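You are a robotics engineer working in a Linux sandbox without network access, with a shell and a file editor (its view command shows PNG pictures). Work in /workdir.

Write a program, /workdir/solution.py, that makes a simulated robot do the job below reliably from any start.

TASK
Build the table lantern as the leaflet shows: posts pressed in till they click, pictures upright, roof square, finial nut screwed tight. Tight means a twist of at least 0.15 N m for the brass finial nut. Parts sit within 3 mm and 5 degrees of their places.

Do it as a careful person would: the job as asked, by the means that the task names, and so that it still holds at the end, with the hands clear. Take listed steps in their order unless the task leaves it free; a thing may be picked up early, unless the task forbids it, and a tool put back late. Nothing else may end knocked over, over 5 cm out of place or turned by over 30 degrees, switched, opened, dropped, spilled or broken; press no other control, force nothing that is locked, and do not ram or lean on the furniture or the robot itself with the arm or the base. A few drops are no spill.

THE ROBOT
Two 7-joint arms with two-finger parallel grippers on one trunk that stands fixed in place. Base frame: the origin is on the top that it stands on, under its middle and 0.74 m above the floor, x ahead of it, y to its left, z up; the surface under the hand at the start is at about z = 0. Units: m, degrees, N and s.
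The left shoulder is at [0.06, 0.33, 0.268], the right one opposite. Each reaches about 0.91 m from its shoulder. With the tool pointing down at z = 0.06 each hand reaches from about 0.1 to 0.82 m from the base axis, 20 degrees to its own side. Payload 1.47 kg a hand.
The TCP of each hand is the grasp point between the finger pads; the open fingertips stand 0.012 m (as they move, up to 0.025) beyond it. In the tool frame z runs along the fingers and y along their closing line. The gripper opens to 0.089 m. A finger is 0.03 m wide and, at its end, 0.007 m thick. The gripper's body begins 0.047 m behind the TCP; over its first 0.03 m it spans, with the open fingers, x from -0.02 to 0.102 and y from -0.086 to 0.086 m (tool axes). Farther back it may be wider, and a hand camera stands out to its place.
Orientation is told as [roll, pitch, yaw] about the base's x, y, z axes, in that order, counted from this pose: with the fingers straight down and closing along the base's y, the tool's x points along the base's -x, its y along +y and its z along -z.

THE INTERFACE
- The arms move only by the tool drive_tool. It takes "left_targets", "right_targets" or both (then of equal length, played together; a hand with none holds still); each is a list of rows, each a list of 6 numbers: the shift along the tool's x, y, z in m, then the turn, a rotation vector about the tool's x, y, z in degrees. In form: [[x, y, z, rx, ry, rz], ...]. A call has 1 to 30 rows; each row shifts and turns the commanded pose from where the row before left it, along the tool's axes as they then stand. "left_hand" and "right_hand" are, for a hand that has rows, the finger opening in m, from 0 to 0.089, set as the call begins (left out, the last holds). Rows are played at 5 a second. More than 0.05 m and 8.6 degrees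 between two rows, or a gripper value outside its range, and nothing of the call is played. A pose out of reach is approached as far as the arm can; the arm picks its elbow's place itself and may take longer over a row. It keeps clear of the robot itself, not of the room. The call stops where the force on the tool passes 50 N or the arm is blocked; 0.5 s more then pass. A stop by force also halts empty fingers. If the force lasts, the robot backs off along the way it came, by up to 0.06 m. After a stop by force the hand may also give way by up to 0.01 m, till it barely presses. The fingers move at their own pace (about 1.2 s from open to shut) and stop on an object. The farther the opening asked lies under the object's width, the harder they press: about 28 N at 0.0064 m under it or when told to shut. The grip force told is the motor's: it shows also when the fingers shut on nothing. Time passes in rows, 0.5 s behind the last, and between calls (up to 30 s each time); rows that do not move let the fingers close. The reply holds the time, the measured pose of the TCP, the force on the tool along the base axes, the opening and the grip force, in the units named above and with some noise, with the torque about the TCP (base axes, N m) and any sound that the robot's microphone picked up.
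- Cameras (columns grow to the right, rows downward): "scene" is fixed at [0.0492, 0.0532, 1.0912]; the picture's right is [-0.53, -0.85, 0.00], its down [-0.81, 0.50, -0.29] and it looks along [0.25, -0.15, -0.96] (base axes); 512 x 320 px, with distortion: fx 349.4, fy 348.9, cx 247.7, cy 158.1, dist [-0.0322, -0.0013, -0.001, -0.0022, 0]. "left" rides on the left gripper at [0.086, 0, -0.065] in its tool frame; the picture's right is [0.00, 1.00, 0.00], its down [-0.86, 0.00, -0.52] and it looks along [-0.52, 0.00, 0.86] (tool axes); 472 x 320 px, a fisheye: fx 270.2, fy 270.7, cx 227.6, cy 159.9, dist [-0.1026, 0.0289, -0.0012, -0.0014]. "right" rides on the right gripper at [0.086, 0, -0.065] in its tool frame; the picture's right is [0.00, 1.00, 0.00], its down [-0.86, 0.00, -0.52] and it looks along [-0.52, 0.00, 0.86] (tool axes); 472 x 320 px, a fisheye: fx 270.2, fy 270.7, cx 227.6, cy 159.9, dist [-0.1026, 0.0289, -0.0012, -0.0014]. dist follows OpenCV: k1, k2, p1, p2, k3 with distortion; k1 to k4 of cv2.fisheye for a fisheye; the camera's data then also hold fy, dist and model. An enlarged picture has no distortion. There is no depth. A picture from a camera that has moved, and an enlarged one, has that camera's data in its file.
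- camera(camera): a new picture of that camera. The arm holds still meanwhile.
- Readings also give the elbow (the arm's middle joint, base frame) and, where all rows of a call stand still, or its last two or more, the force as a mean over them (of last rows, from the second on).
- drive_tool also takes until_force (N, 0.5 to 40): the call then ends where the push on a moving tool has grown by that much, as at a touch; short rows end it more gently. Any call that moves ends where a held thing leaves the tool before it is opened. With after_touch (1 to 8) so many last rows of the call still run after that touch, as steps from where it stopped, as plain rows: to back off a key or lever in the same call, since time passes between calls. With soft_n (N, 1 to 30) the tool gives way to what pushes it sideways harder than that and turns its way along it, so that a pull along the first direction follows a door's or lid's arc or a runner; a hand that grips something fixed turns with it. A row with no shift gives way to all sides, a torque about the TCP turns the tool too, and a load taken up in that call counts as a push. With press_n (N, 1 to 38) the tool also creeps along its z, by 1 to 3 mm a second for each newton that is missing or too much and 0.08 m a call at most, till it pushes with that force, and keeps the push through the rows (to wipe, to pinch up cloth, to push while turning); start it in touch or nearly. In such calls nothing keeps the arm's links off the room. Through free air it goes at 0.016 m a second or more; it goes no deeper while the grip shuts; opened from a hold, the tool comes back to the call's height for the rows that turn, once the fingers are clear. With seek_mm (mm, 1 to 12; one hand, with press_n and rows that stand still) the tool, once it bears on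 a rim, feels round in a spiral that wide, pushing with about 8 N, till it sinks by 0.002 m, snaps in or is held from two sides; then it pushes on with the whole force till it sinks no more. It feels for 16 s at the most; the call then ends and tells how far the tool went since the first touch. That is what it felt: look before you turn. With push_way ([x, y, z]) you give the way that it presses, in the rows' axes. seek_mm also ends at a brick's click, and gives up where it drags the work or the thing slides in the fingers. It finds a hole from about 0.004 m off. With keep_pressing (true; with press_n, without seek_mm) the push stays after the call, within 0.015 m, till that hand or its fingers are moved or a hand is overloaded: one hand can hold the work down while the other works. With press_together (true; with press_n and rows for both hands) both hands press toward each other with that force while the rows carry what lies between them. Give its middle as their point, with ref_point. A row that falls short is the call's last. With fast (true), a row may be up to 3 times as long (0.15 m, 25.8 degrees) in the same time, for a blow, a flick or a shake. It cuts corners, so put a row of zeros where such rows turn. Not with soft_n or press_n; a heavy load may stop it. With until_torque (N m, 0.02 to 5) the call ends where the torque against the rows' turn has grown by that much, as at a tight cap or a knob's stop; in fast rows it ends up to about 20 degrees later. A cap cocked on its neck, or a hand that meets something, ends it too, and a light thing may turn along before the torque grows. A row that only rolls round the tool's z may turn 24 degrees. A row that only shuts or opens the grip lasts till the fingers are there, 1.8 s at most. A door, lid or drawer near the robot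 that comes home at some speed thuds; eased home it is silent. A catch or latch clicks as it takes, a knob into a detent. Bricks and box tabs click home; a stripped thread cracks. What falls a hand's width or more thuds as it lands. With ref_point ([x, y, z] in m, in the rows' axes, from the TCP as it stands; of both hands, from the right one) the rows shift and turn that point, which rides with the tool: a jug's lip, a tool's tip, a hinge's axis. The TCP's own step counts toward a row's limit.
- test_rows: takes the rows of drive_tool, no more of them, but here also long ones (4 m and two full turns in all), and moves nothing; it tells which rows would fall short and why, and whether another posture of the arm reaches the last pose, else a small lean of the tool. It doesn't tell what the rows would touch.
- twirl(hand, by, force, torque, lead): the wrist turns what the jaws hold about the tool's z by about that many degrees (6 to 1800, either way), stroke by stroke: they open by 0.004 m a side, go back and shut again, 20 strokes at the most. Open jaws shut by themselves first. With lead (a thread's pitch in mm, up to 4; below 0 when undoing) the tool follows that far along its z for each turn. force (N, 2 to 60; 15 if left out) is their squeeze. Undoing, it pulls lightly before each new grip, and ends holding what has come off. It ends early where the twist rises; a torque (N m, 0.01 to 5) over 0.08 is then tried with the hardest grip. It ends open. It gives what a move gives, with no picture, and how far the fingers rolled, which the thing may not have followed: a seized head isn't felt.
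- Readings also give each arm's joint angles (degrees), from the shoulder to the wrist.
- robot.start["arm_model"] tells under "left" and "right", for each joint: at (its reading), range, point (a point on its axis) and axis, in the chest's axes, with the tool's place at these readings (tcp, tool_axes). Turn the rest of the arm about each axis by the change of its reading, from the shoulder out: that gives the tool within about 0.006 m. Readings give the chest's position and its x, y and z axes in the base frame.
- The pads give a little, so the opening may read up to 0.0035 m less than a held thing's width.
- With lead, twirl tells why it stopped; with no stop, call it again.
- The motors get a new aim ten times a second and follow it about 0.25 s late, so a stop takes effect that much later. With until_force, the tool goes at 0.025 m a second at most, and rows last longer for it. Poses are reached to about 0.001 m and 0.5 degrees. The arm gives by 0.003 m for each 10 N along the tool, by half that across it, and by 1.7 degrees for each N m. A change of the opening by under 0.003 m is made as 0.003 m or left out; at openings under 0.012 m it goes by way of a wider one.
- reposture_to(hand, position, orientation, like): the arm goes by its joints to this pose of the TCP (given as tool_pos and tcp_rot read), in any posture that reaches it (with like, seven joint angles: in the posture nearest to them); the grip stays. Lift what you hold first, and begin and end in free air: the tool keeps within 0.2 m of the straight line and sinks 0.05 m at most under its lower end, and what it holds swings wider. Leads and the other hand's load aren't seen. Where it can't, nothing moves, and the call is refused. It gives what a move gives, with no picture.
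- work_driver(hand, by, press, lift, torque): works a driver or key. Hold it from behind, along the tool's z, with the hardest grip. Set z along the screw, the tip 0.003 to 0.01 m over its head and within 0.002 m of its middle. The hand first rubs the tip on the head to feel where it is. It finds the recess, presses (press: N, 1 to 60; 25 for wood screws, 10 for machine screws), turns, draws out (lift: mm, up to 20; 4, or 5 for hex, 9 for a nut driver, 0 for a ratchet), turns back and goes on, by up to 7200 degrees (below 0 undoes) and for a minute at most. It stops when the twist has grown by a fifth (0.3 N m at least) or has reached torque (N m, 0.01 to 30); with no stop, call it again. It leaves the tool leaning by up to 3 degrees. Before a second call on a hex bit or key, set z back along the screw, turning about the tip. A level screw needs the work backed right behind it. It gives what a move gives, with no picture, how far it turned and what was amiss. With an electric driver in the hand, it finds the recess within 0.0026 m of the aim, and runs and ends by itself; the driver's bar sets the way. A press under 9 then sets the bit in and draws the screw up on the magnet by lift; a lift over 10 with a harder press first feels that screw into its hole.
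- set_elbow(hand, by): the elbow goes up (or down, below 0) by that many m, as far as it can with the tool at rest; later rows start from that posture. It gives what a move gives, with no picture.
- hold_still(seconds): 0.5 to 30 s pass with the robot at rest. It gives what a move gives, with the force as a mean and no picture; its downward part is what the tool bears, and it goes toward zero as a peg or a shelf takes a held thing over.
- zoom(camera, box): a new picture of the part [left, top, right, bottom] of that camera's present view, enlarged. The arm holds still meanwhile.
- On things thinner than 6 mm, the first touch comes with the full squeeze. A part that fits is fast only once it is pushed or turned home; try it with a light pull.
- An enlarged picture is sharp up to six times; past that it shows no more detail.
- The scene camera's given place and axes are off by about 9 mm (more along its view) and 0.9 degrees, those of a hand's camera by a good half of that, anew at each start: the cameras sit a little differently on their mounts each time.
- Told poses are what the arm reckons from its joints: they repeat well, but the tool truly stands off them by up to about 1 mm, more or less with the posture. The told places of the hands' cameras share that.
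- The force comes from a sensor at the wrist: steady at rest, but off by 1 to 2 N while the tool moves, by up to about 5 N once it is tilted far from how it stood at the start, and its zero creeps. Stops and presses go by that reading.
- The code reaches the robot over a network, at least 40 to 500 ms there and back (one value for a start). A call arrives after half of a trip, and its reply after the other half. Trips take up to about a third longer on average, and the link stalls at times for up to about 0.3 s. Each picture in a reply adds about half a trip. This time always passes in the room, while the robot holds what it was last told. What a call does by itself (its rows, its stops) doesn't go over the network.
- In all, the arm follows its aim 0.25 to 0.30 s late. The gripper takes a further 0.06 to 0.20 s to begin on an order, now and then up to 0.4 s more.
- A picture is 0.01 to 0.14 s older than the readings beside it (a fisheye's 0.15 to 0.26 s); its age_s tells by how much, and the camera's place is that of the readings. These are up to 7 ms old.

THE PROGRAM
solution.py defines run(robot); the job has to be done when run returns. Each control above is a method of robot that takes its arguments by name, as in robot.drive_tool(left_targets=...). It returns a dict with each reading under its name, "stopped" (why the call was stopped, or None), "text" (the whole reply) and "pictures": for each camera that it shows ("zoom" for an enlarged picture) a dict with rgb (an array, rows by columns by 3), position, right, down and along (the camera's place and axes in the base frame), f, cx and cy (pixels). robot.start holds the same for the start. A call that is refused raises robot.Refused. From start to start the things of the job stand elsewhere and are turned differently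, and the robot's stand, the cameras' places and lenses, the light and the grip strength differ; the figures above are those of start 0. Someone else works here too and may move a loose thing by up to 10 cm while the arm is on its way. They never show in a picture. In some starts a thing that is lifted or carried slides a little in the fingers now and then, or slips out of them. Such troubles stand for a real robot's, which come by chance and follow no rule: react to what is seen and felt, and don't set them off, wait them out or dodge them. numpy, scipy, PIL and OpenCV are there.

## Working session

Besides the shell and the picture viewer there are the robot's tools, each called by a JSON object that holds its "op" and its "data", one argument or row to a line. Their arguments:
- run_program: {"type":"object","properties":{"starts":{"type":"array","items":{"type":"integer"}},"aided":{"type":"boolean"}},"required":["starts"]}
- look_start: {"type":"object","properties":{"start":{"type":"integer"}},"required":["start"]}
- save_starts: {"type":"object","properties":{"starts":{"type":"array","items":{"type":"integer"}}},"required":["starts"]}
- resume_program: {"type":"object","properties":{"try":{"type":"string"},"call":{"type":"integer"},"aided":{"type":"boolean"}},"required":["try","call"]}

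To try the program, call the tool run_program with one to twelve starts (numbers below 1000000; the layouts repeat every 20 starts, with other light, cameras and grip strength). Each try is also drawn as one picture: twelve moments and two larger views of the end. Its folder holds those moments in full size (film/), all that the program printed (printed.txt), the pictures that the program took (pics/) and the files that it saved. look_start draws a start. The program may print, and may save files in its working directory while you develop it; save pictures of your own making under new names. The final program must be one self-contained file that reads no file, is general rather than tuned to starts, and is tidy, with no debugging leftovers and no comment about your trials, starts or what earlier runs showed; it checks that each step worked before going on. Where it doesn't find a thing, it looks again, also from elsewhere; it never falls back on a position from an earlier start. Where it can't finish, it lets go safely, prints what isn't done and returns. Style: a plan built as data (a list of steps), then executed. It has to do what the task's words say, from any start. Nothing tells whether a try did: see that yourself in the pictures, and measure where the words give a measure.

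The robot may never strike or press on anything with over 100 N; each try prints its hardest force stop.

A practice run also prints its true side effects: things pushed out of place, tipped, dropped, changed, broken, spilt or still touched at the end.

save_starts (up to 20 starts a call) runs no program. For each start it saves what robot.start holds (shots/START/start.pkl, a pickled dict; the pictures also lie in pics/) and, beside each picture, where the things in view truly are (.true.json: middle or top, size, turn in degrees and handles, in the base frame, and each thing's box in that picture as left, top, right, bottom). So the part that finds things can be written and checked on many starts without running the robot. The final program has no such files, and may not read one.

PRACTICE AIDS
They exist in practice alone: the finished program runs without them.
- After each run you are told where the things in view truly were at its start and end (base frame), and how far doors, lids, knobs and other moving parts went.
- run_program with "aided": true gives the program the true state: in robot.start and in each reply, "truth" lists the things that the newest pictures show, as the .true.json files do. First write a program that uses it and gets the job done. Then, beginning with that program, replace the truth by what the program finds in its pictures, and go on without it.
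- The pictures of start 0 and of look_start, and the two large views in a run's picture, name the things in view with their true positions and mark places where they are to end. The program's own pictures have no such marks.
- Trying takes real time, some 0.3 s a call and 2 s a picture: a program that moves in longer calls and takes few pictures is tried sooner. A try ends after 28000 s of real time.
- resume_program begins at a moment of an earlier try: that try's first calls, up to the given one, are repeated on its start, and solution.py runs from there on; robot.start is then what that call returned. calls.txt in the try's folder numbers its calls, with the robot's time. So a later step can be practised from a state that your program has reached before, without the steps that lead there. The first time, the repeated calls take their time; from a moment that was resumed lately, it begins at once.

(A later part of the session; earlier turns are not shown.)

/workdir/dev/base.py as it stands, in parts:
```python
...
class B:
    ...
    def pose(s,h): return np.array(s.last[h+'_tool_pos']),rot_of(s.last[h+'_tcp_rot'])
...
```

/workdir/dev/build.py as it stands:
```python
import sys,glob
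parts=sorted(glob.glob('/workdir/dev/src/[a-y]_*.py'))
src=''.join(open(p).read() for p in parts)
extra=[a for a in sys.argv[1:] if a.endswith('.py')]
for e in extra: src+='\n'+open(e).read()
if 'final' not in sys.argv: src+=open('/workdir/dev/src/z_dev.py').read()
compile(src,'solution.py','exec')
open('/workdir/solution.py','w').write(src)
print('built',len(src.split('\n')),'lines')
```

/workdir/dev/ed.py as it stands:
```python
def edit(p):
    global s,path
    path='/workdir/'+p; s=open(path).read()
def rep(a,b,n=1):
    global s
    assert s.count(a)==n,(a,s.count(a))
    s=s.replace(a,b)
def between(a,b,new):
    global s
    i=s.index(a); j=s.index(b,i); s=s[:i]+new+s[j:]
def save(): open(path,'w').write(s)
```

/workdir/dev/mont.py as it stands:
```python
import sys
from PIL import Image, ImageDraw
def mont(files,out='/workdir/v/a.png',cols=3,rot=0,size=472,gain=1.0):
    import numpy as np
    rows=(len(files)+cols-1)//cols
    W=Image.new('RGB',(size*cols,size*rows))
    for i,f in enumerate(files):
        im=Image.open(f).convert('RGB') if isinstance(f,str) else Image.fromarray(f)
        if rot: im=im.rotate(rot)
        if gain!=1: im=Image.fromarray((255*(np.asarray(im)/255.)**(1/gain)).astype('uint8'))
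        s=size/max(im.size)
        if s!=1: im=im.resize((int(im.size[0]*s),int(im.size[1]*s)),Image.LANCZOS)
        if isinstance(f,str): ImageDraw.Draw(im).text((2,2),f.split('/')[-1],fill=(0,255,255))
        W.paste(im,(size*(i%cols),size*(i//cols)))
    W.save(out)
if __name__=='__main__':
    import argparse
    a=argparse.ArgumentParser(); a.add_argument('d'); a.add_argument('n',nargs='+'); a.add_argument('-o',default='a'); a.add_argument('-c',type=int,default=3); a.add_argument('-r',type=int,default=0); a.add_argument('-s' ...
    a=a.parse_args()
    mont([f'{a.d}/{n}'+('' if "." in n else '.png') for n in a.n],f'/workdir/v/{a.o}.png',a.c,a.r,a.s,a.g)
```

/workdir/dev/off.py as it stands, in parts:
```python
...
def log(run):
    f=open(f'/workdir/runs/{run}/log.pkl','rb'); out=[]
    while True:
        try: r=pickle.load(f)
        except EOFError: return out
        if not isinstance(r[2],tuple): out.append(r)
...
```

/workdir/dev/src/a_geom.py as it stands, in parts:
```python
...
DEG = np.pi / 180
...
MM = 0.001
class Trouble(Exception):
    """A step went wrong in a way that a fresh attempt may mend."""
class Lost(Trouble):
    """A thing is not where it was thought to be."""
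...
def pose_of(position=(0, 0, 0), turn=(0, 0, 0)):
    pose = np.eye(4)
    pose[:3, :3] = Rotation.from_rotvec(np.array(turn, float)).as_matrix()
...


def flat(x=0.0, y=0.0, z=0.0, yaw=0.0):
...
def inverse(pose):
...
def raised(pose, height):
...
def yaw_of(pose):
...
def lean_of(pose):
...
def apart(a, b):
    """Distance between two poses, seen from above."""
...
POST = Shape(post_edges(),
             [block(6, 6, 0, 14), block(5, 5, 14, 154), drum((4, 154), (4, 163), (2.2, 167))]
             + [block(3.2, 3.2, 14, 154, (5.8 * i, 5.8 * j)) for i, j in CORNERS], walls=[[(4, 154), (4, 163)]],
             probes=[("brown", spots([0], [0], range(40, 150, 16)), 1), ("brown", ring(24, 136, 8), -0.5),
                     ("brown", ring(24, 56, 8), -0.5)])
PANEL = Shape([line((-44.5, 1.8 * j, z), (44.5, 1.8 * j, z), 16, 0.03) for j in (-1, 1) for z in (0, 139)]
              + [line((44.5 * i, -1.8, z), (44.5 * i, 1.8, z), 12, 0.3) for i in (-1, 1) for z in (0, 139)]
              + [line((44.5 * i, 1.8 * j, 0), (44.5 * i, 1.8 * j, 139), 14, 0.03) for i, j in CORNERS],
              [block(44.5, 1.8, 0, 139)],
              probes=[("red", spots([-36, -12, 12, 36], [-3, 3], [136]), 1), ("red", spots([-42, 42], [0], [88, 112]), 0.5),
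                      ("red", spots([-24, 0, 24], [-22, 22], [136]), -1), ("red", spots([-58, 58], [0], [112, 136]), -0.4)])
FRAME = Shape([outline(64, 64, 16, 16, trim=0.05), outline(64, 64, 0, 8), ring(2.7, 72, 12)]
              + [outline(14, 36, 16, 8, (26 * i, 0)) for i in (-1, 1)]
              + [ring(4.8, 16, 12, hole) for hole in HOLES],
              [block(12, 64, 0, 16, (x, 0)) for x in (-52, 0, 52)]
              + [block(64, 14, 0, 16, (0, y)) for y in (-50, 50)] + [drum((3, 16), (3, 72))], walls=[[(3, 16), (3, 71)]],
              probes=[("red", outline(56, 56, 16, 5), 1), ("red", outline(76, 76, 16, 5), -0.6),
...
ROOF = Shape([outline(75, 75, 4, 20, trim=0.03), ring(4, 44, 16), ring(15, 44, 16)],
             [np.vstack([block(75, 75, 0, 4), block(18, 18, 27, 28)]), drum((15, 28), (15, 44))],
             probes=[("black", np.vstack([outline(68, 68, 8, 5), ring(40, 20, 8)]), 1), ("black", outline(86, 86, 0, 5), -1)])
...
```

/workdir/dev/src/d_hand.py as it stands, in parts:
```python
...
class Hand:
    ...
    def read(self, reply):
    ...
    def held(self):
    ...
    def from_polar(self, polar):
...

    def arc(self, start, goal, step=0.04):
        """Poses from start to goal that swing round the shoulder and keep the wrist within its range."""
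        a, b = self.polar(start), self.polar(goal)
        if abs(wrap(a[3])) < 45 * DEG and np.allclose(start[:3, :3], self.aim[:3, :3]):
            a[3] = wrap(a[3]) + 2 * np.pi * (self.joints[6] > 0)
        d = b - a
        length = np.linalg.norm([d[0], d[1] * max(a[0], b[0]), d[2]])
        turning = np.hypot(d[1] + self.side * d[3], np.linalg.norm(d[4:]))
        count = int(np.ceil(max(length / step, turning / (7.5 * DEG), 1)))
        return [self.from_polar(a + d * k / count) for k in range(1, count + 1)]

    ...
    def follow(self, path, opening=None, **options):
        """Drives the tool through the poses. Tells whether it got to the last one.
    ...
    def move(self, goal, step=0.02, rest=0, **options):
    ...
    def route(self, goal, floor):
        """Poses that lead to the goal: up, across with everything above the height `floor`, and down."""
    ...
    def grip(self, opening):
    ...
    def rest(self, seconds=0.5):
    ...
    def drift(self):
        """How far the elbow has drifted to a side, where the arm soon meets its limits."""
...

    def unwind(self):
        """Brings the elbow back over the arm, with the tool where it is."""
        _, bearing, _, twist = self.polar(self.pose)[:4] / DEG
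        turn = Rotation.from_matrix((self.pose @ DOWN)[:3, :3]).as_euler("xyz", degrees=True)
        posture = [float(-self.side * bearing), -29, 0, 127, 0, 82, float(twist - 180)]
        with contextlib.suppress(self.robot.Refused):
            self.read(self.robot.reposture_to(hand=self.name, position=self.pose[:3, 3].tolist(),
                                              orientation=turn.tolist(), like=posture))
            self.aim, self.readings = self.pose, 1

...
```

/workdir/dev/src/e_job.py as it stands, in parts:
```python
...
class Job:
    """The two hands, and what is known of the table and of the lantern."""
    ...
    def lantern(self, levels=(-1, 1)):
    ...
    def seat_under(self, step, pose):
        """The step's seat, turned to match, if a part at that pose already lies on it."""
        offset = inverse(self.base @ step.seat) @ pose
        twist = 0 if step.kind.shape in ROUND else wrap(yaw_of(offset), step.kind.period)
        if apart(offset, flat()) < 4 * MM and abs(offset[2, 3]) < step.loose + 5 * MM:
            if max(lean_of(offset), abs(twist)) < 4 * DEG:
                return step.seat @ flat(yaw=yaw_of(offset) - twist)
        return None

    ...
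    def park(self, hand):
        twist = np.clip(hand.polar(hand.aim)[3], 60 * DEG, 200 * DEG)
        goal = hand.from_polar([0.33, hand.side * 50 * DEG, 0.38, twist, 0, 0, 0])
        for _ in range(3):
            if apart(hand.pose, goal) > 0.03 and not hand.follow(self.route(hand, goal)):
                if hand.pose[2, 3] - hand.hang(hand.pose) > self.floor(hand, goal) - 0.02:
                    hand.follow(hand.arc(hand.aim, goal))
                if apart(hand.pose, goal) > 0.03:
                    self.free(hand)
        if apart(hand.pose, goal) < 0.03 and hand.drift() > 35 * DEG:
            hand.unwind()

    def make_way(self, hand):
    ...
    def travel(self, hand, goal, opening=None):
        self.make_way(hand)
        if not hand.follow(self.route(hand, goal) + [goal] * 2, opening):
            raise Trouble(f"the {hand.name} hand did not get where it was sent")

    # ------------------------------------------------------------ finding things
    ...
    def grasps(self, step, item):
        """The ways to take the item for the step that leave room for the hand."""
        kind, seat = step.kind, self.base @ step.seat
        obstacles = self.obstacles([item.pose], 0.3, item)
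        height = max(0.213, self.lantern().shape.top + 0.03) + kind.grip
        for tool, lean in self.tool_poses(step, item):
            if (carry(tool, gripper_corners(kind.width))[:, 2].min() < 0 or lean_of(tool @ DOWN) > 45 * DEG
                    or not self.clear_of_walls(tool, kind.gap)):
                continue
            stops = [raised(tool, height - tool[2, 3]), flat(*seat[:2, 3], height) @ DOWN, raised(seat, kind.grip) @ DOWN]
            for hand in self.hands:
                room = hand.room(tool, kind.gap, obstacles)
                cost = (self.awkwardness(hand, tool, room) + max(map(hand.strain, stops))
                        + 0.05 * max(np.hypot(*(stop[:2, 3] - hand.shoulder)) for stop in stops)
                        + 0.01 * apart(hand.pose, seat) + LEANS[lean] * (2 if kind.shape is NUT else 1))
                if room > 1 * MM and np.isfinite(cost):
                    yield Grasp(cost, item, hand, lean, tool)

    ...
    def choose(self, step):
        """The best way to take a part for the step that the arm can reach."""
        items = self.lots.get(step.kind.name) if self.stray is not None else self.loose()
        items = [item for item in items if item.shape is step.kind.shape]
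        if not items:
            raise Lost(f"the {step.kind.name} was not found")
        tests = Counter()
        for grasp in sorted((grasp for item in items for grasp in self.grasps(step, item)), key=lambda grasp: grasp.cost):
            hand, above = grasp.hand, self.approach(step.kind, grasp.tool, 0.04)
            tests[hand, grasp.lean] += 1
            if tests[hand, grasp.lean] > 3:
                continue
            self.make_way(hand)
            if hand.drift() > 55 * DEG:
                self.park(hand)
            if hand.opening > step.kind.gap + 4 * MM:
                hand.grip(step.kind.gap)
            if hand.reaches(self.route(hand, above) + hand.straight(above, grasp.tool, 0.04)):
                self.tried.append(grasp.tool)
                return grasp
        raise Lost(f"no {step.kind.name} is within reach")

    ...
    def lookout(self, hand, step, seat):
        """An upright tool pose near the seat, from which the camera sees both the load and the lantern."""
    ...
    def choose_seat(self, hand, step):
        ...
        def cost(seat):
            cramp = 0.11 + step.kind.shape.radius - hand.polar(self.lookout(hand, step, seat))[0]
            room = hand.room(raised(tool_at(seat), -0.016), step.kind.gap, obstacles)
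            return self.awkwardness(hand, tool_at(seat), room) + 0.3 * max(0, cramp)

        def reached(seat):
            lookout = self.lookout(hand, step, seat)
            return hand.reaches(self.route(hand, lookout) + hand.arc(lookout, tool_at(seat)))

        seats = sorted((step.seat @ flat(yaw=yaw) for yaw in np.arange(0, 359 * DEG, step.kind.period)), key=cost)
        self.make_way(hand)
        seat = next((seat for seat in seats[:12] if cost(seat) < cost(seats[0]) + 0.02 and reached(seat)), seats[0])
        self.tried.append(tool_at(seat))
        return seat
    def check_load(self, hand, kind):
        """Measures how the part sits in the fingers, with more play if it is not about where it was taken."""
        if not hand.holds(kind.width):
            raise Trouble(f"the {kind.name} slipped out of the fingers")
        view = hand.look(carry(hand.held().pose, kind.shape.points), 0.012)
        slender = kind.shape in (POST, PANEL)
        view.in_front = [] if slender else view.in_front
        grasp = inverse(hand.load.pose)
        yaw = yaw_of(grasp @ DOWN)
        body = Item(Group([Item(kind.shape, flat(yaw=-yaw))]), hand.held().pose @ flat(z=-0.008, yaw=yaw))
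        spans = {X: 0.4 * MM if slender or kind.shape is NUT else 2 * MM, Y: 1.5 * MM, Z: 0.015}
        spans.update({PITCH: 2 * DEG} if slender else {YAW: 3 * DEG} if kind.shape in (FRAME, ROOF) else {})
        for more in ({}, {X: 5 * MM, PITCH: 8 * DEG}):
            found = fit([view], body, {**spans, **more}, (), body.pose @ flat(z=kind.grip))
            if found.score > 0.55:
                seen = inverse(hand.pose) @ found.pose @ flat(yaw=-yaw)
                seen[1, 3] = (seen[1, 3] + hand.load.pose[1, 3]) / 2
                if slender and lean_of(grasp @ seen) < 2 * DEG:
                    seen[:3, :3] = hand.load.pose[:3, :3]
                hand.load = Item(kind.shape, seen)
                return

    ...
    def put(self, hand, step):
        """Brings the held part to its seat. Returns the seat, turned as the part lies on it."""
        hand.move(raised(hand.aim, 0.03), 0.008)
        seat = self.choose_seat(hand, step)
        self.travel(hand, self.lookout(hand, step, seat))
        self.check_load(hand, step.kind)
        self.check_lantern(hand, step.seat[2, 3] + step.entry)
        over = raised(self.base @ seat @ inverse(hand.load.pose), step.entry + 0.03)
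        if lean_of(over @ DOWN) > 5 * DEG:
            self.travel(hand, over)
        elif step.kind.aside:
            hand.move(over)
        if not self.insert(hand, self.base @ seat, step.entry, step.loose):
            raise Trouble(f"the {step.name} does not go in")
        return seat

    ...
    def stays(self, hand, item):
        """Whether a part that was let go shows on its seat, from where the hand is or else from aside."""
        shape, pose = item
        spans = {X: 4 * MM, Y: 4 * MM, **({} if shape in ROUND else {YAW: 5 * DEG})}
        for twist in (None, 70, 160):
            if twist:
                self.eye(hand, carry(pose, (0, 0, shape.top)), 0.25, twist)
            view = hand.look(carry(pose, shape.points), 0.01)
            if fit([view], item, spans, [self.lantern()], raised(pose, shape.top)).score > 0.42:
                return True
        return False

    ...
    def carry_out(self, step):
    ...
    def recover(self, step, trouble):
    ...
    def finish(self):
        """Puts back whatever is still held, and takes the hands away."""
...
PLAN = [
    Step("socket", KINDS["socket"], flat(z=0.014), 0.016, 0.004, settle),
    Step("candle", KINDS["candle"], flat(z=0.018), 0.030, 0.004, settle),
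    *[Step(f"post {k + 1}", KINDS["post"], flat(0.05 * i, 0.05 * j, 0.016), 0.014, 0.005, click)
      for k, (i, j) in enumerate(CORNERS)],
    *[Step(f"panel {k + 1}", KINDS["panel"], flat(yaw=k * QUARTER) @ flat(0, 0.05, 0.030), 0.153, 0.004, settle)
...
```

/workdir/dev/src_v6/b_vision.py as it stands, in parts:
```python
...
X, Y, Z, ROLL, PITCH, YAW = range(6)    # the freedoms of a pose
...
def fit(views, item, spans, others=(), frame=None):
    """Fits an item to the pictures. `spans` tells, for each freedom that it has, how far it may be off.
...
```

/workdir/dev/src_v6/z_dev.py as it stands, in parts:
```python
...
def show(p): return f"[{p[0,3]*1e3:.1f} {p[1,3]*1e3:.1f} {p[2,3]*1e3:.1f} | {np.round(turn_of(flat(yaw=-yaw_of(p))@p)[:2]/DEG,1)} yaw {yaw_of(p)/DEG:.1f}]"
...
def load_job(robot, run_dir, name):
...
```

View /workdir/v/a.png

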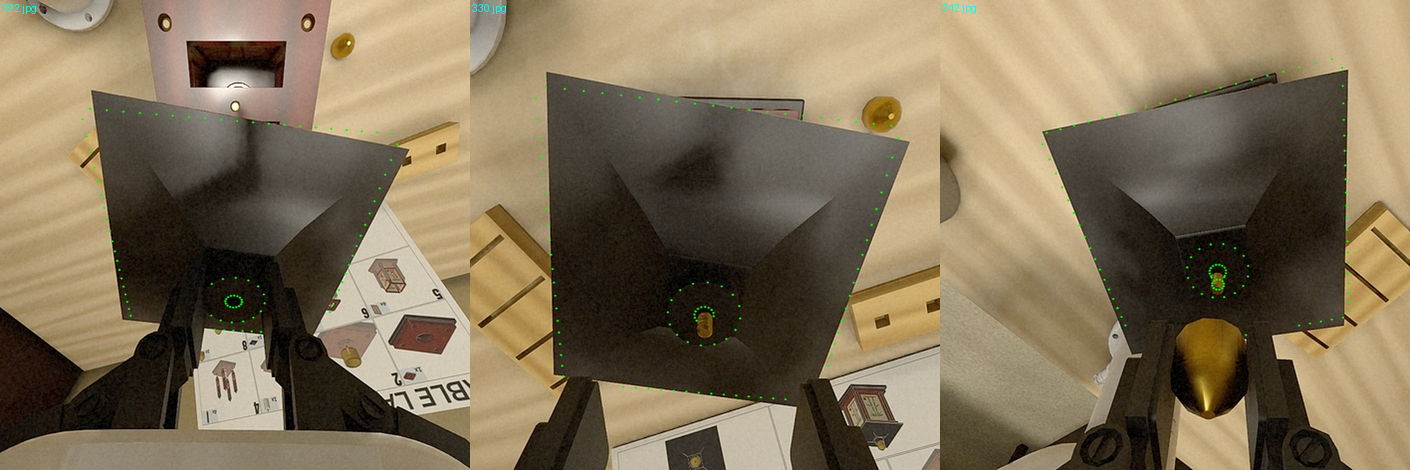

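```bash
cd /workdir && cat dev/off.py dev/truth.py | head -50; python3 - <<'E'
exec(open('/workdir/dev/off.py').read())
L=log('024_start52')
for n in (308,322,323,330,334,342):
    print(n,[(t['centre'],t['yaw'],t['tilt']) for t in L[n][2]['truth'] if 'roof' in t['name']], L[n][2].get('right_tcp_rot'))
E
```

```text
"""offline helpers: load the current source and logs"""
import glob,pickle,sys,json,os
sys.path.insert(0,'/workdir/dev')
exec(''.join(open(p).read() for p in sorted(glob.glob('/workdir/dev/src/[a-y]_*.py'))))
from mont import mont
def overlay(view, item, others=(), col=(0, 255, 0), im=None, k=1.5):
    if im is None: im = cv2.resize((255 * (view.rgb / 255.) ** 0.7).astype('uint8'), None, fx=k, fy=k, interpolation=cv2.INTER_CUBIC)
    e = view.visible_edges(item, others)
    for u in view.project(carry(item.pose, e[:, :3])):
        cv2.circle(im, tuple(int(round((c * k + (k-1)/2) * 16)) for c in u), 18, col, -1, cv2.LINE_AA, 4)
    return im
def show(p): return f"[{p[0,3]*1e3:.1f} {p[1,3]*1e3:.1f} {p[2,3]*1e3:.1f} | {np.round(turn_of(flat(yaw=-yaw_of(p))@p)[:2]/DEG,2)} yaw {yaw_of(p)/DEG:.2f}]"
def log(run):
    f=open(f'/workdir/runs/{run}/log.pkl','rb'); out=[]
    while True:
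        try: r=pickle.load(f)
        except EOFError: return out
        if not isinstance(r[2],tuple): out.append(r)
class Fake:
    def __init__(s,start): s.start=start
def view_of(L,n,name,mount):
    h=Hand(Fake(L[0][2]),name); h.mount=np.array(mount)
    k=n-1
    while name+'_tool_pos' not in L[k][2] or L[k][0] in('zoom','camera'): k-=1
    h.read(L[k][2]); p=list(L[n][2]['pictures'].values())[0]
    return View(p,h.pose@h.camera,h.mount,[Item(finger_shape(h.opening),h.pose)]),h
NAMES={'lantern base':BASE,'brass candle socket':SOCKET,'battery candle':CANDLE,'lantern post':POST,'painted panel':PANEL,'lantern top frame':FRAME,'lantern roof':ROOF,'brass finial nut':NUT,'post holder':POST_HOLDER,'panel holder':PANEL_HOLDER,'leaflet':LEAFLET}
import json,glob
def truth_items(start=0):
    out={}
    for f in glob.glob(f'/workdir/shots/{start%20}/pics/*.true.json'):
      for t in json.load(open(f))['things']:
        out[t['name'],tuple(t['centre'])]=Item(NAMES[t['name']],flat(*t['centre'][:2],t['foot_top_z'][0],(t['yaw']+90*(t['name']=='leaflet'))*DEG))
    return list(out.values())
308 [([0.389, -0.627, 0.022], -142.0, 0)] None
322 [([0.346, -0.219, 0.299], 59.0, 0)] None
323 [([0.346, -0.219, 0.299], 59.0, 0)] None
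330 [([0.271, -0.189, 0.208], 59.0, 0)] None
334 [([0.271, -0.189, 0.208], 60.0, 0)] None
342 [([0.273, -0.189, 0.208], 64.0, 0)] None
```

```bash
cd /workdir && python3 - <<'E'
exec(open('/workdir/dev/ed.py').read())
edit('dev/src/d_hand.py')
rep('''    def unwind(self):
        """Brings the elbow back over the arm, with the tool where it is."""
''','''    def raise_elbow(self):
        """Brings an elbow that has drifted aside back up, with the tool at rest."""
        if self.drift() > 25 * DEG:
            self.read(self.robot.set_elbow(hand=self.name, by=0.3))

    def unwind(self):
        """Takes the arm back to its usual posture, which swings the tool about a little."""
''')
save()
edit('dev/src/e_job.py')
rep('''            if max(lean_of(offset), abs(twist)) < 4 * DEG:
''','''            if lean_of(offset) < 4 * DEG and abs(twist) < 2.5 * DEG:
''')
rep('''        if apart(hand.pose, goal) < 0.03 and hand.drift() > 35 * DEG:
''','''        hand.raise_elbow()
        if apart(hand.pose, goal) < 0.03 and hand.drift() > 35 * DEG:
''')
rep('''            raise Trouble(f"the {hand.name} hand did not get where it was sent")
''','''            slipped = "left the tool" in hand.stopped
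            raise Trouble(f"the {hand.name} hand " + ("lost its load" if slipped else "did not get where it was sent"))
''')
rep('''        obstacles = self.obstacles([item.pose], 0.3, item)
        height''','''        obstacles = self.obstacles([item.pose], 0.3, item)
        obstacles = obstacles[(np.hypot(*(obstacles[:, :2] - item.pose[:2, 3]).T) > 0.012) | (obstacles[:, 2] < 0.2)]
        seated = self.seat_under(step, item.pose) is not None
        height''')
rep('''                if room > 1 * MM and np.isfinite(cost):''','''                if (room > 1 * MM or seated) and np.isfinite(cost):''')
rep('''            if hand.drift() > 55 * DEG:
                self.park(hand)
            if hand.opening''','''            hand.raise_elbow()
            if hand.drift() > 55 * DEG:
                self.park(hand)
            if hand.opening''')
rep('''cramp = 0.11 + step''','''cramp = 0.14 + step''')
rep('''        spans.update({PITCH: 2 * DEG} if slender else {YAW: 3 * DEG} if kind.shape in (FRAME, ROOF) else {})
        for more in ({}, {X: 5 * MM, PITCH: 8 * DEG}):
            found = fit([view], body, {**spans, **more}, (), body.pose @ flat(z=kind.grip))
            if found.score > 0.55:
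''','''        spans.update({PITCH: 2 * DEG} if slender else {YAW: 3 * DEG} if wide else {})
        for more in [{}] + [{YAW: 30 * DEG}] * wide + [{X: 5 * MM, PITCH: 8 * DEG}]:
            found = fit([view], body, {**spans, **more}, (), body.pose @ flat(z=kind.grip))
            if found.score > (0.7 if wide else 0.55):
''')
rep('''        slender = kind.shape in (POST, PANEL)
''','''        slender, wide = kind.shape in (POST, PANEL), kind.shape in (FRAME, ROOF)
''')
rep('''        self.travel(hand, self.lookout(hand, step, seat))
''','''        lookout = self.lookout(hand, step, seat)
        if step.kind.aside:
            # A wide part comes near the shoulder only with the elbow up, which turns the shoulder's bulge away.
            self.travel(hand, hand.from_polar(np.maximum(hand.polar(lookout), [0.33] + [-np.inf] * 6)))
            hand.raise_elbow()
        self.travel(hand, lookout)
''')
rep('''        """Whether a part that was let go shows on its seat, from where the hand is or else from aside."""''','''        """Whether a part that was let go shows square on its seat, from where the hand is or else from aside."""''')
rep('''            if fit([view], item, spans, [self.lantern()], raised(pose, shape.top)).score > 0.42:
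                return True
''','''            found = fit([view], item, spans, [self.lantern()], raised(pose, shape.top))
            if found.score > 0.42 and (shape is not ROOF or abs(yaw_of(inverse(pose) @ found.pose)) < 3 * DEG):
                return True
''')
save()
edit('dev/src/d_hand.py')
rep('''    def arc(self, start''','''    def out_to(self, tool, radius):
        """The tool pose, moved out from the shoulder to at least that radius."""
        polar = self.polar(tool)
        return self.from_polar([max(polar[0], radius), *polar[1:]])

    def arc(self, start''')
save()
edit('dev/src/e_job.py')
rep('hand.from_polar(np.maximum(hand.polar(lookout), [0.33] + [-np.inf] * 6))','hand.out_to(lookout, 0.33)')
rep('''        obstacles = obstacles[(np.hypot(*(obstacles[:, :2] - item.pose[:2, 3]).T) > 0.012) | (obstacles[:, 2] < 0.2)]
''','''        on_stud = (np.hypot(*(obstacles[:, :2] - item.pose[:2, 3]).T) < 0.012) & (obstacles[:, 2] > 0.2)
        obstacles = obstacles[~on_stud]
''')
save()
E
cat > dev/m11.py <<'E'

def run(robot):
    import os
    s = os.getcwd().split('start')[-1] if 'start' in os.getcwd() else None
    name, state = open('/workdir/dev/resume.txt').read().split()
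    job = load_job(robot, name, state)
    steps = PLAN[len(job.built):]
    try:
        if state.startswith('r'): job.recover(steps[0], Lost('resumed'))
        for step in steps: job.carry_out(step)
        print('The lantern is built.')
    except Trouble as t: print('Stopped', t)
    job.finish()
E
grep "state s12" runs/024_start{40,53,55}/dev.txt; echo "024_start53 s12" > dev/resume.txt; python3 dev/build.py dev/m11.py
```

```text
runs/024_start40/dev.txt:=== state s12 at call 421
runs/024_start53/dev.txt:=== state s12 at call 274
runs/024_start55/dev.txt:=== state s12 at call 306
built 1602 lines
```

{"op": "resume_program", "data": {
  "try": "024_start53",
  "call": 274,
  "aided": true
}}

```text
start 53: the program ran to its end; ended at 679 s after 32 calls; force stops 0; side effects: none; picture: runs/026_start53/film.png
truly, at the start (base frame, m): lantern base middle [0.226, -0.057, 0.015], turned -175.0 degrees; painted panel middle [0.217, -0.273, 0.076], turned -81.0 degrees; painted panel middle [0.26, -0.266, 0.076], turned -81.0 degrees; painted panel middle [0.308, -0.259, 0.076], turned -81.0 degrees; painted panel middle [0.355, -0.252, 0.076], turned -81.0 degrees; brass candle socket middle [0.296, 0.298, 0.017], turned 127.0 degrees; battery candle middle [0.424, -0.066, 0.04], turned -119.0 degrees; lantern top frame middle [0.254, -0.456, 0.036], turned -114.0 degrees; lantern roof middle [0.528, -0.526, 0.022], turned 114.0 degrees; lantern post middle [0.39, 0.182, 0.092], turned -96.0 degrees; lantern post middle [0.385, 0.133, 0.092], turned -96.0 degrees; lantern post middle [0.38, 0.083, 0.092], turned -96.0 degrees; lantern post middle [0.375, 0.033, 0.092], turned -96.0 degrees; brass finial nut middle [0.217, 0.069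, 0.015], turned -38.0 degrees; post holder middle [0.383, 0.108, 0.011], turned -96.0 degrees; leaflet middle [0.593, -0.154, 0.133], turned -93.0 degrees
truly, at the end (base frame, m): lantern base middle [0.226, -0.056, 0.015], turned -174.0 degrees; painted panel middle [0.221, -0.006, 0.1], turned 6.0 degrees; painted panel middle [0.177, -0.061, 0.1], turned -84.0 degrees; painted panel middle [0.231, -0.106, 0.1], turned 6.0 degrees; painted panel middle [0.275, -0.051, 0.1], turned -84.0 degrees; brass candle socket middle [0.226, -0.057, 0.031], turned 74.0 degrees; battery candle middle [0.226, -0.058, 0.059], turned -129.0 degrees; lantern top frame middle [0.226, -0.056, 0.206], turned 6.0 degrees; lantern roof middle [0.226, -0.057, 0.208], turned -173.0 degrees; lantern post middle [0.181, -0.111, 0.1], turned -84.0 degrees; lantern post middle [0.271, -0.002, 0.1], turned -174.0 degrees; lantern post middle [0.171, -0.012, 0.1], turned -175.0 degrees; lantern post middle [0.281, -0.101, 0.1], turned -84.0 degrees; brass finial nut middle [0.226, -0.056, 0.245], turned -65.0 degrees
The lantern is built.
cpu 4
```

```bash
cd /workdir; cat > dev/m12.py <<'E'

import random as _random
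DROPS = {'candle': 20, 'top frame': 0, 'roof': 0, 'finial nut': 25}
_travel, _cur, _rnd = Job.travel, [None], []
_co = Job.carry_out
def _co2(self, step): _cur[0] = step; return _co(self, step)
Job.carry_out = _co2
def _travel2(self, hand, goal, opening=None):
    name = _cur[0].name
    if hand.load and name in DROPS:
        if not _rnd: _rnd.append(_random.Random(int(self.base[0, 3] * 1e6)))
        tilt = DROPS.pop(name); self.make_way(hand); path = self.route(hand, goal)
        hand.follow(path[:_rnd[0].randrange(3, max(4, min(len(path) - 2, 18)))]); keep = hand.aim
        if hand.opening > .002:
            if tilt: hand.move(hand.aim @ pose_of(turn=(0, tilt * DEG * _rnd[0].choice([-1, 1]), 0)))
            print('DROP', name, show(hand.held().pose)); hand.grip(_cur[0].kind.gap); hand.rest(1.0); hand.grip(0); hand.move(keep)
        raise Trouble('dropped on purpose')
    return _travel(self, hand, goal, opening)
Job.travel = _travel2
E
python3 dev/build.py dev/m12.py
```

```text
built 1608 lines
```

{"op": "run_program", "data": {
  "starts": [41,44,45,46,48,54,57,59],
  "aided": true
}}

```text
start 41: the program ran to its end; ended at 1016 s after 481 calls; force stops 0; side effects: none; picture: runs/027_start41/film.png
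truly, at the start (base frame, m): lantern base middle [0.414, -0.15, 0.015], turned 124.0 degrees; painted panel middle [0.238, -0.329, 0.076], turned -90.0 degrees; painted panel middle [0.282, -0.329, 0.076], turned -90.0 degrees; painted panel middle [0.33, -0.329, 0.076], turned -90.0 degrees; painted panel middle [0.378, -0.329, 0.076], turned -90.0 degrees; brass candle socket middle [0.243, -0.222, 0.017], turned -66.0 degrees; battery candle middle [0.503, 0.024, 0.04], turned -121.0 degrees; lantern top frame middle [0.338, -0.557, 0.036], turned -175.0 degrees; lantern roof middle [0.545, -0.512, 0.022], turned 51.0 degrees; lantern post middle [0.4, 0.19, 0.092], turned -102.0 degrees; lantern post middle [0.39, 0.141, 0.092], turned -102.0 degrees; lantern post middle [0.38, 0.092, 0.092], turned -102.0 degrees; lantern post middle [0.37, 0.043, 0.092], turned -102.0 degrees; brass finial nut middle [0.142, -0.082, 0.015], turned -127.0 degrees; leaflet middle [0.652, -0.164, 0.133], turned -91.0 degrees; panel holder middle [0.308, -0.329, 0.015], turned -90.0 degrees
truly, at the end (base frame, m): lantern base middle [0.414, -0.15, 0.015], turned 124.0 degrees; painted panel middle [0.238, -0.329, 0.076], turned -90.0 degrees; painted panel middle [0.282, -0.329, 0.076], turned -90.0 degrees; painted panel middle [0.33, -0.329, 0.076], turned -90.0 degrees; painted panel middle [0.378, -0.329, 0.076], turned -90.0 degrees; brass candle socket middle [0.415, -0.151, 0.031], turned -77.0 degrees; battery candle middle [0.431, 0.014, 0.019], turned 95.0 degrees; lantern top frame middle [0.338, -0.557, 0.036], turned -175.0 degrees; lantern roof middle [0.545, -0.512, 0.022], turned 51.0 degrees; lantern post middle [0.4, 0.19, 0.092], turned -102.0 degrees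; lantern post middle [0.39, 0.141, 0.092], turned -102.0 degrees; lantern post middle [0.38, 0.092, 0.092], turned -102.0 degrees; lantern post middle [0.37, 0.043, 0.092], turned -102.0 degrees; brass finial nut middle [0.142, -0.082, 0.015], turned -127.0 degrees; red tape gun middle [0.284, 0.834, 0.029], turned 10.0 degrees; panel holder middle [0.308, -0.329, 0.015], turned -90.0 degrees
DROP candle [472.9 -60.6 216.6 | [-19.2   5.2] yaw -3.9]
candle: dropped on purpose
candle: no candle is within reach
candle: no candle is within reach
candle: no candle is within reach
candle: no candle is within reach
candle: the candle was not found
candle: no candle is within reach
Stopped, as no candle is within reach. Not done: candle, post 1, post 2, post 3, post 4, panel 1, panel 2, panel 3, panel 4, top frame, roof, finial nut.
cpu 405

start 44: the program ran to its end; ended at 944 s after 550 calls; force stops 0; side effects: none; picture: runs/027_start44/film.png
truly, at the start (base frame, m): lantern base middle [0.221, -0.143, 0.015], turned 86.0 degrees; painted panel middle [0.279, -0.298, 0.076], turned -89.0 degrees; painted panel middle [0.323, -0.297, 0.076], turned -89.0 degrees; painted panel middle [0.371, -0.296, 0.076], turned -89.0 degrees; painted panel middle [0.419, -0.295, 0.076], turned -89.0 degrees; brass candle socket middle [0.407, 0.002, 0.017], turned 75.0 degrees; battery candle middle [0.176, 0.155, 0.04], turned 156.0 degrees; lantern top frame middle [0.329, -0.454, 0.036], turned -64.0 degrees; lantern roof middle [0.586, -0.539, 0.022], turned 150.0 degrees; lantern post middle [0.338, 0.224, 0.092], turned -71.0 degrees; lantern post middle [0.354, 0.177, 0.092], turned -71.0 degrees; lantern post middle [0.371, 0.13, 0.092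], turned -71.0 degrees; lantern post middle [0.387, 0.082, 0.092], turned -71.0 degrees; brass finial nut middle [0.478, -0.045, 0.015], turned -167.0 degrees; post holder middle [0.363, 0.153, 0.011], turned -71.0 degrees; leaflet middle [0.651, -0.205, 0.133], turned -90.0 degrees
truly, at the end (base frame, m): lantern base middle [0.221, -0.143, 0.015], turned 86.0 degrees; painted panel middle [0.279, -0.298, 0.076], turned -89.0 degrees; painted panel middle [0.323, -0.297, 0.076], turned -89.0 degrees; painted panel middle [0.371, -0.296, 0.076], turned -89.0 degrees; painted panel middle [0.419, -0.295, 0.076], turned -89.0 degrees; brass candle socket middle [0.221, -0.142, 0.031], turned 101.0 degrees; battery candle middle [0.37, -0.001, 0.019], turned -125.0 degrees; lantern top frame middle [0.329, -0.454, 0.036], turned -64.0 degrees; lantern roof middle [0.586, -0.539, 0.022], turned 150.0 degrees; lantern post middle [0.338, 0.224, 0.092], turned -71.0 degrees; lantern post middle [0.354, 0.177, 0.092], turned -71.0 degrees; lantern post middle [0.371, 0.13, 0.092], turned -71.0 degrees; lantern post middle [0.387, 0.082, 0.092], turned -71.0 degrees; brass finial nut middle [0.478, -0.045, 0.015], turned -167.0 degrees
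DROP candle [173.6 122.9 217.5 | [ 0.2 20.3] yaw -2.1]
candle: dropped on purpose
candle: no candle is within reach
candle: no candle is within reach
candle: no candle is within reach
candle: no candle is within reach
candle: no candle is within reach
candle: no candle is within reach
Stopped, as no candle is within reach. Not done: candle, post 1, post 2, post 3, post 4, panel 1, panel 2, panel 3, panel 4, top frame, roof, finial nut.
cpu 385

start 45: the program ran to its end; ended at 1766 s after 790 calls; force stops 0; side effects: none; picture: runs/027_start45/film.png
truly, at the start (base frame, m): lantern base middle [0.257, -0.114, 0.015], turned -179.0 degrees; painted panel middle [0.359, -0.289, 0.076], turned -83.0 degrees; painted panel middle [0.403, -0.284, 0.076], turned -83.0 degrees; painted panel middle [0.45, -0.278, 0.076], turned -83.0 degrees; painted panel middle [0.498, -0.271, 0.076], turned -83.0 degrees; brass candle socket middle [0.459, -0.013, 0.017], turned 112.0 degrees; battery candle middle [0.351, 0.303, 0.04], turned 64.0 degrees; lantern top frame middle [0.178, -0.466, 0.036], turned 4.0 degrees; lantern roof middle [0.437, -0.54, 0.022], turned 134.0 degrees; lantern post middle [0.281, 0.155, 0.092], turned -56.0 degrees; lantern post middle [0.309, 0.114, 0.092], turned -56.0 degrees; lantern post middle [0.337, 0.072, 0.092], turned -56.0 degrees; lantern post middle [0.365, 0.031, 0.092], turned -56.0 degrees; brass finial nut middle [0.452, 0.214, 0.015], turned -115.0 degrees; post holder middle [0.323, 0.093, 0.011], turned -56.0 degrees; panel holder middle [0.429, -0.28, 0.015], turned -83.0 degrees
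truly, at the end (base frame, m): lantern base middle [0.257, -0.114, 0.015], turned -180.0 degrees; painted panel middle [0.256, -0.063, 0.1], turned 0.0 degrees; painted panel middle [0.207, -0.113, 0.1], turned -90.0 degrees; painted panel middle [0.257, -0.163, 0.1], turned 0.0 degrees; painted panel middle [0.307, -0.113, 0.1], turned -90.0 degrees; lantern top frame middle [0.257, -0.113, 0.206], turned 90.0 degrees; lantern roof middle [0.257, -0.114, 0.208], turned -90.0 degrees; lantern post middle [0.307, -0.064, 0.1], turned -89.0 degrees; lantern post middle [0.207, -0.064, 0.1], turned -90.0 degrees; lantern post middle [0.207, -0.164, 0.1], turned -89.0 degrees; lantern post middle [0.307, -0.164, 0.1], turned -90.0 degrees; brass finial nut middle [0.622, 0.105, 0.013], turned -123.0 degrees
DROP candle [351.3 262.1 216.6 | [-17.5  10. ] yaw -0.2]
candle: dropped on purpose
top frame: dropped on purpose
DROP roof [457.3 -466.4 272.7 | [-0.3  0. ] yaw 49.1]
roof: dropped on purpose
DROP finial nut [460.2 207.1 140.8 | [-17.8 -17.9] yaw -0.1]
finial nut: dropped on purpose
finial nut: no nut is within reach
finial nut: the nut was not found
finial nut: the nut was not found
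finial nut: no nut is within reach
finial nut: the nut was not found
finial nut: no nut is within reach
Stopped, as no nut is within reach. Not done: finial nut.
cpu 284

start 46: the program ran to its end; ended at 943 s after 653 calls; force stops 0; side effects: lamp candle on the floor; picture: runs/027_start46/film.png
truly, at the start (base frame, m): lantern base middle [0.271, -0.053, 0.015], turned 136.0 degrees; painted panel middle [0.188, -0.253, 0.076], turned -82.0 degrees; painted panel middle [0.232, -0.247, 0.076], turned -82.0 degrees; painted panel middle [0.279, -0.24, 0.076], turned -82.0 degrees; painted panel middle [0.327, -0.233, 0.076], turned -82.0 degrees; brass candle socket middle [0.513, 0.253, 0.017], turned -6.0 degrees; battery candle middle [0.296, 0.092, 0.04], turned 105.0 degrees; lantern top frame middle [0.326, -0.456, 0.036], turned 74.0 degrees; lantern roof middle [0.546, -0.442, 0.022], turned -108.0 degrees; lantern post middle [0.43, 0.245, 0.092], turned -90.0 degrees; lantern post middle [0.43, 0.195, 0.092], turned -90.0 degrees; lantern post middle [0.43, 0.145, 0.092], turned -90.0 degrees; lantern post middle [0.43, 0.095, 0.092], turned -90.0 degrees; brass finial nut middle [0.292, 0.209, 0.015], turned -143.0 degrees; post holder middle [0.43, 0.17, 0.011], turned -90.0 degrees; panel holder middle [0.257, -0.243, 0.015], turned -82.0 degrees
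truly, at the end (base frame, m): lantern base middle [0.271, -0.053, 0.015], turned 136.0 degrees; painted panel middle [0.188, -0.253, 0.076], turned -82.0 degrees; painted panel middle [0.232, -0.247, 0.076], turned -82.0 degrees; painted panel middle [0.279, -0.24, 0.076], turned -82.0 degrees; painted panel middle [0.327, -0.233, 0.076], turned -82.0 degrees; brass candle socket middle [0.272, -0.053, 0.031], turned -95.0 degrees; lantern top frame middle [0.326, -0.456, 0.036], turned 74.0 degrees; lantern roof middle [0.546, -0.442, 0.022], turned -108.0 degrees; lantern post middle [0.43, 0.245, 0.092], turned -90.0 degrees; lantern post middle [0.43, 0.195, 0.092], turned -90.0 degrees; lantern post middle [0.43, 0.145, 0.092], turned -90.0 degrees; lantern post middle [0.43, 0.095, 0.092], turned -90.0 degrees; brass finial nut middle [0.292, 0.209, 0.015], turned -143.0 degrees
DROP candle [272.3 -32.3 164.4 | [19.3  5.2] yaw -13.9]
candle: dropped on purpose
candle: the candle was not found
candle: the candle was not found
candle: the candle was not found
candle: the candle was not found
candle: the candle was not found
candle: the candle was not found
Stopped, as the candle was not found. Not done: candle, post 1, post 2, post 3, post 4, panel 1, panel 2, panel 3, panel 4, top frame, roof, finial nut.
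cpu 336

start 48: the program ran to its end; ended at 504 s after 284 calls; force stops 0; side effects: none; picture: runs/027_start48/film.png
truly, at the start (base frame, m): lantern base middle [0.324, -0.195, 0.015], turned -75.0 degrees; painted panel middle [0.251, -0.398, 0.076], turned -88.0 degrees; painted panel middle [0.295, -0.396, 0.076], turned -88.0 degrees; painted panel middle [0.343, -0.395, 0.076], turned -88.0 degrees; painted panel middle [0.391, -0.393, 0.076], turned -88.0 degrees; brass candle socket middle [0.117, -0.054, 0.017], turned -178.0 degrees; battery candle middle [0.2, 0.004, 0.04], turned -14.0 degrees; lantern top frame middle [0.073, -0.477, 0.036], turned -179.0 degrees; lantern roof middle [0.445, -0.587, 0.022], turned -135.0 degrees; lantern post middle [0.387, 0.128, 0.092], turned -110.0 degrees; lantern post middle [0.37, 0.081, 0.092], turned -110.0 degrees; lantern post middle [0.352, 0.034, 0.092], turned -110.0 degrees; lantern post middle [0.335, -0.013, 0.092], turned -110.0 degrees; brass finial nut middle [0.142, -0.111, 0.015], turned 130.0 degrees; post holder middle [0.361, 0.057, 0.011], turned -110.0 degrees; panel holder middle [0.321, -0.395, 0.015], turned -88.0 degrees
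truly, at the end (base frame, m): lantern base middle [0.324, -0.195, 0.015], turned -75.0 degrees; painted panel middle [0.251, -0.398, 0.076], turned -88.0 degrees; painted panel middle [0.295, -0.396, 0.076], turned -88.0 degrees; painted panel middle [0.343, -0.395, 0.076], turned -88.0 degrees; painted panel middle [0.391, -0.393, 0.076], turned -88.0 degrees; brass candle socket middle [0.325, -0.195, 0.031], turned 127.0 degrees; battery candle middle [0.325, -0.195, 0.059], turned -55.0 degrees; lantern top frame middle [0.073, -0.477, 0.036], turned -179.0 degrees; lantern roof middle [0.445, -0.587, 0.022], turned -135.0 degrees; lantern post middle [0.391, 0.14, 0.092], turned -110.0 degrees; lantern post middle [0.379, 0.107, 0.098], turned -109.0 degrees; lantern post middle [0.263, -0.16, 0.1], turned -75.0 degrees; lantern post middle [0.359, -0.134, 0.1], turned -165.0 degrees; brass finial nut middle [0.142, -0.111, 0.015], turned 130.0 degrees; panel holder middle [0.321, -0.395, 0.015], turned -88.0 degrees; red tape gun middle [0.184, 0.784, 0.029], turned 10.0 degrees
DROP candle [271.2 -94.4 217.2 | [-19.5  -5.1] yaw -18.8]
candle: dropped on purpose
post 3: the post does not click
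post 3: the post does not click
post 3: the post 3 does not go in
post 3: the post 3 does not go in
post 3: the post 3 does not go in
post 3: the post 3 does not go in
post 3: the post 3 does not go in
Stopped, as the post 3 does not go in. Not done: post 3, post 4, panel 1, panel 2, panel 3, panel 4, top frame, roof, finial nut.
cpu 103

start 54: the program ran to its end; ended at 780 s after 329 calls; force stops 0; side effects: none; picture: runs/027_start54/film.png
truly, at the start (base frame, m): lantern base middle [0.452, -0.005, 0.015], turned 178.0 degrees; painted panel middle [0.284, -0.16, 0.076], turned -109.0 degrees; painted panel middle [0.325, -0.174, 0.076], turned -109.0 degrees; painted panel middle [0.371, -0.19, 0.076], turned -109.0 degrees; painted panel middle [0.416, -0.206, 0.076], turned -109.0 degrees; brass candle socket middle [0.28, -0.045, 0.017], turned 81.0 degrees; battery candle middle [0.479, 0.198, 0.04], turned 132.0 degrees; lantern top frame middle [0.21, -0.386, 0.036], turned -109.0 degrees; lantern roof middle [0.584, -0.395, 0.022], turned 124.0 degrees; lantern post middle [0.33, 0.284, 0.092], turned -93.0 degrees; lantern post middle [0.327, 0.234, 0.092], turned -93.0 degrees; lantern post middle [0.324, 0.185, 0.092], turned -93.0 degrees; lantern post middle [0.321, 0.135, 0.092], turned -93.0 degrees; brass finial nut middle [0.298, 0.372, 0.015], turned -176.0 degrees; post holder middle [0.326, 0.21, 0.011], turned -93.0 degrees; panel holder middle [0.35, -0.183, 0.015], turned -109.0 degrees
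truly, at the end (base frame, m): lantern base middle [0.452, -0.005, 0.015], turned 178.0 degrees; painted panel middle [0.284, -0.16, 0.076], turned -109.0 degrees; painted panel middle [0.325, -0.174, 0.076], turned -109.0 degrees; painted panel middle [0.371, -0.19, 0.076], turned -109.0 degrees; painted panel middle [0.416, -0.206, 0.076], turned -109.0 degrees; brass candle socket middle [0.453, -0.005, 0.031], turned 65.0 degrees; battery candle middle [0.517, 0.215, 0.019], turned 106.0 degrees; lantern top frame middle [0.21, -0.386, 0.036], turned -109.0 degrees; lantern roof middle [0.584, -0.395, 0.022], turned 124.0 degrees; lantern post middle [0.33, 0.284, 0.092], turned -93.0 degrees; lantern post middle [0.327, 0.234, 0.092], turned -93.0 degrees; lantern post middle [0.324, 0.185, 0.092], turned -93.0 degrees; lantern post middle [0.321, 0.135, 0.092], turned -93.0 degrees; brass finial nut middle [0.298, 0.372, 0.015], turned -176.0 degrees
DROP candle [464.2 184.3 217.6 | [-14.2  14.1] yaw -0.3]
candle: dropped on purpose
candle: no candle is within reach
candle: no candle is within reach
candle: no candle is within reach
candle: no candle is within reach
candle: no candle is within reach
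candle: no candle is within reach
Stopped, as no candle is within reach. Not done: candle, post 1, post 2, post 3, post 4, panel 1, panel 2, panel 3, panel 4, top frame, roof, finial nut.
cpu 276

start 57: the program ran to its end; ended at 756 s after 487 calls; force stops 0; side effects: none; picture: runs/027_start57/film.png
truly, at the start (base frame, m): lantern base middle [0.242, -0.244, 0.015], turned 180.0 degrees; painted panel middle [0.28, -0.39, 0.076], turned -90.0 degrees; painted panel middle [0.324, -0.39, 0.076], turned -90.0 degrees; painted panel middle [0.372, -0.39, 0.076], turned -90.0 degrees; painted panel middle [0.42, -0.39, 0.076], turned -90.0 degrees; brass candle socket middle [0.292, -0.079, 0.017], turned 23.0 degrees; battery candle middle [0.262, 0.013, 0.04], turned -139.0 degrees; lantern top frame middle [0.123, -0.484, 0.036], turned -62.0 degrees; lantern roof middle [0.432, -0.632, 0.022], turned 143.0 degrees; lantern post middle [0.454, 0.077, 0.092], turned -84.0 degrees; lantern post middle [0.46, 0.027, 0.092], turned -84.0 degrees; lantern post middle [0.465, -0.023, 0.092], turned -84.0 degrees; lantern post middle [0.471, -0.072, 0.092], turned -84.0 degrees; brass finial nut middle [0.406, -0.174, 0.015], turned 116.0 degrees; post holder middle [0.462, 0.002, 0.011], turned -84.0 degrees; leaflet middle [0.631, -0.184, 0.133], turned -89.0 degrees
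truly, at the end (base frame, m): lantern base middle [0.242, -0.244, 0.015], turned 180.0 degrees; painted panel middle [0.28, -0.39, 0.076], turned -90.0 degrees; painted panel middle [0.324, -0.39, 0.076], turned -90.0 degrees; painted panel middle [0.372, -0.39, 0.076], turned -90.0 degrees; painted panel middle [0.42, -0.39, 0.076], turned -90.0 degrees; brass candle socket middle [0.242, -0.245, 0.031], turned -52.0 degrees; battery candle middle [0.048, 0.114, 0.019], turned 159.0 degrees; lantern top frame middle [0.123, -0.484, 0.036], turned -62.0 degrees; lantern roof middle [0.432, -0.632, 0.022], turned 143.0 degrees; lantern post middle [0.454, 0.077, 0.092], turned -84.0 degrees; lantern post middle [0.46, 0.027, 0.092], turned -84.0 degrees; lantern post middle [0.465, -0.022, 0.092], turned -81.0 degrees; lantern post middle [0.471, -0.072, 0.092], turned -84.0 degrees; brass finial nut middle [0.406, -0.174, 0.015], turned 116.0 degrees; red tape gun middle [0.284, 0.784, 0.029], turned 10.0 degrees; panel holder middle [0.35, -0.39, 0.015], turned -90.0 degrees
DROP candle [275.3 -147.0 216.7 | [-20.1   0.1] yaw -15.0]
candle: dropped on purpose
candle: no candle is within reach
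candle: no candle is within reach
candle: no candle is within reach
candle: no candle is within reach
candle: no candle is within reach
candle: no candle is within reach
Stopped, as no candle is within reach. Not done: candle, post 1, post 2, post 3, post 4, panel 1, panel 2, panel 3, panel 4, top frame, roof, finial nut.
cpu 296

start 59: the program ran to its end; ended at 1475 s after 578 calls; force stops 0; side effects: lamp finial was dropped, not set down; lamp roof was dropped, not set down; lamp frame was dropped, not set down; picture: runs/027_start59/film.png
truly, at the start (base frame, m): lantern base middle [0.361, -0.115, 0.015], turned -21.0 degrees; painted panel middle [0.2, -0.326, 0.076], turned -89.0 degrees; painted panel middle [0.244, -0.325, 0.076], turned -89.0 degrees; painted panel middle [0.292, -0.325, 0.076], turned -89.0 degrees; painted panel middle [0.34, -0.324, 0.076], turned -89.0 degrees; brass candle socket middle [0.152, -0.045, 0.017], turned 165.0 degrees; battery candle middle [0.298, 0.156, 0.04], turned -105.0 degrees; lantern top frame middle [0.214, -0.532, 0.036], turned 96.0 degrees; lantern roof middle [0.519, -0.39, 0.022], turned 95.0 degrees; lantern post middle [0.425, 0.226, 0.092], turned -92.0 degrees; lantern post middle [0.423, 0.176, 0.092], turned -92.0 degrees; lantern post middle [0.421, 0.126, 0.092], turned -92.0 degrees; lantern post middle [0.419, 0.076, 0.092], turned -92.0 degrees; brass finial nut middle [0.328, 0.09, 0.015], turned 175.0 degrees; post holder middle [0.422, 0.151, 0.011], turned -92.0 degrees; leaflet middle [0.614, -0.039, 0.133], turned -85.0 degrees
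truly, at the end (base frame, m): lantern base middle [0.361, -0.115, 0.015], turned -21.0 degrees; painted panel middle [0.315, -0.097, 0.1], turned -111.0 degrees; painted panel middle [0.409, -0.133, 0.1], turned -111.0 degrees; painted panel middle [0.379, -0.068, 0.1], turned -21.0 degrees; lantern top frame middle [0.361, -0.115, 0.206], turned 160.0 degrees; lantern roof middle [0.361, -0.115, 0.208], turned 70.0 degrees; lantern post middle [0.39, -0.18, 0.1], turned -111.0 degrees; lantern post middle [0.297, -0.144, 0.1], turned -111.0 degrees; lantern post middle [0.333, -0.051, 0.1], turned -111.0 degrees; lantern post middle [0.426, -0.087, 0.1], turned -111.0 degrees; brass finial nut middle [0.361, -0.115, 0.245], turned 144.0 degrees; panel holder middle [0.268, -0.325, 0.015], turned -89.0 degrees
DROP candle [298.8 135.5 138.5 | [-19.8  -0.2] yaw -0.3]
candle: dropped on purpose
panel 1: the panel is not where it was
DROP top frame [366.6 -301.6 215.8 | [-0.2 -0.1] yaw -40.1]
top frame: dropped on purpose
DROP roof [507.6 -358.3 272.3 | [ 0.1 -0.2] yaw 12.4]
roof: dropped on purpose
DROP finial nut [317.0 87.4 140.8 | [-6.4 23.9] yaw 0.1]
finial nut: dropped on purpose
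The lantern is built.
cpu 203
```

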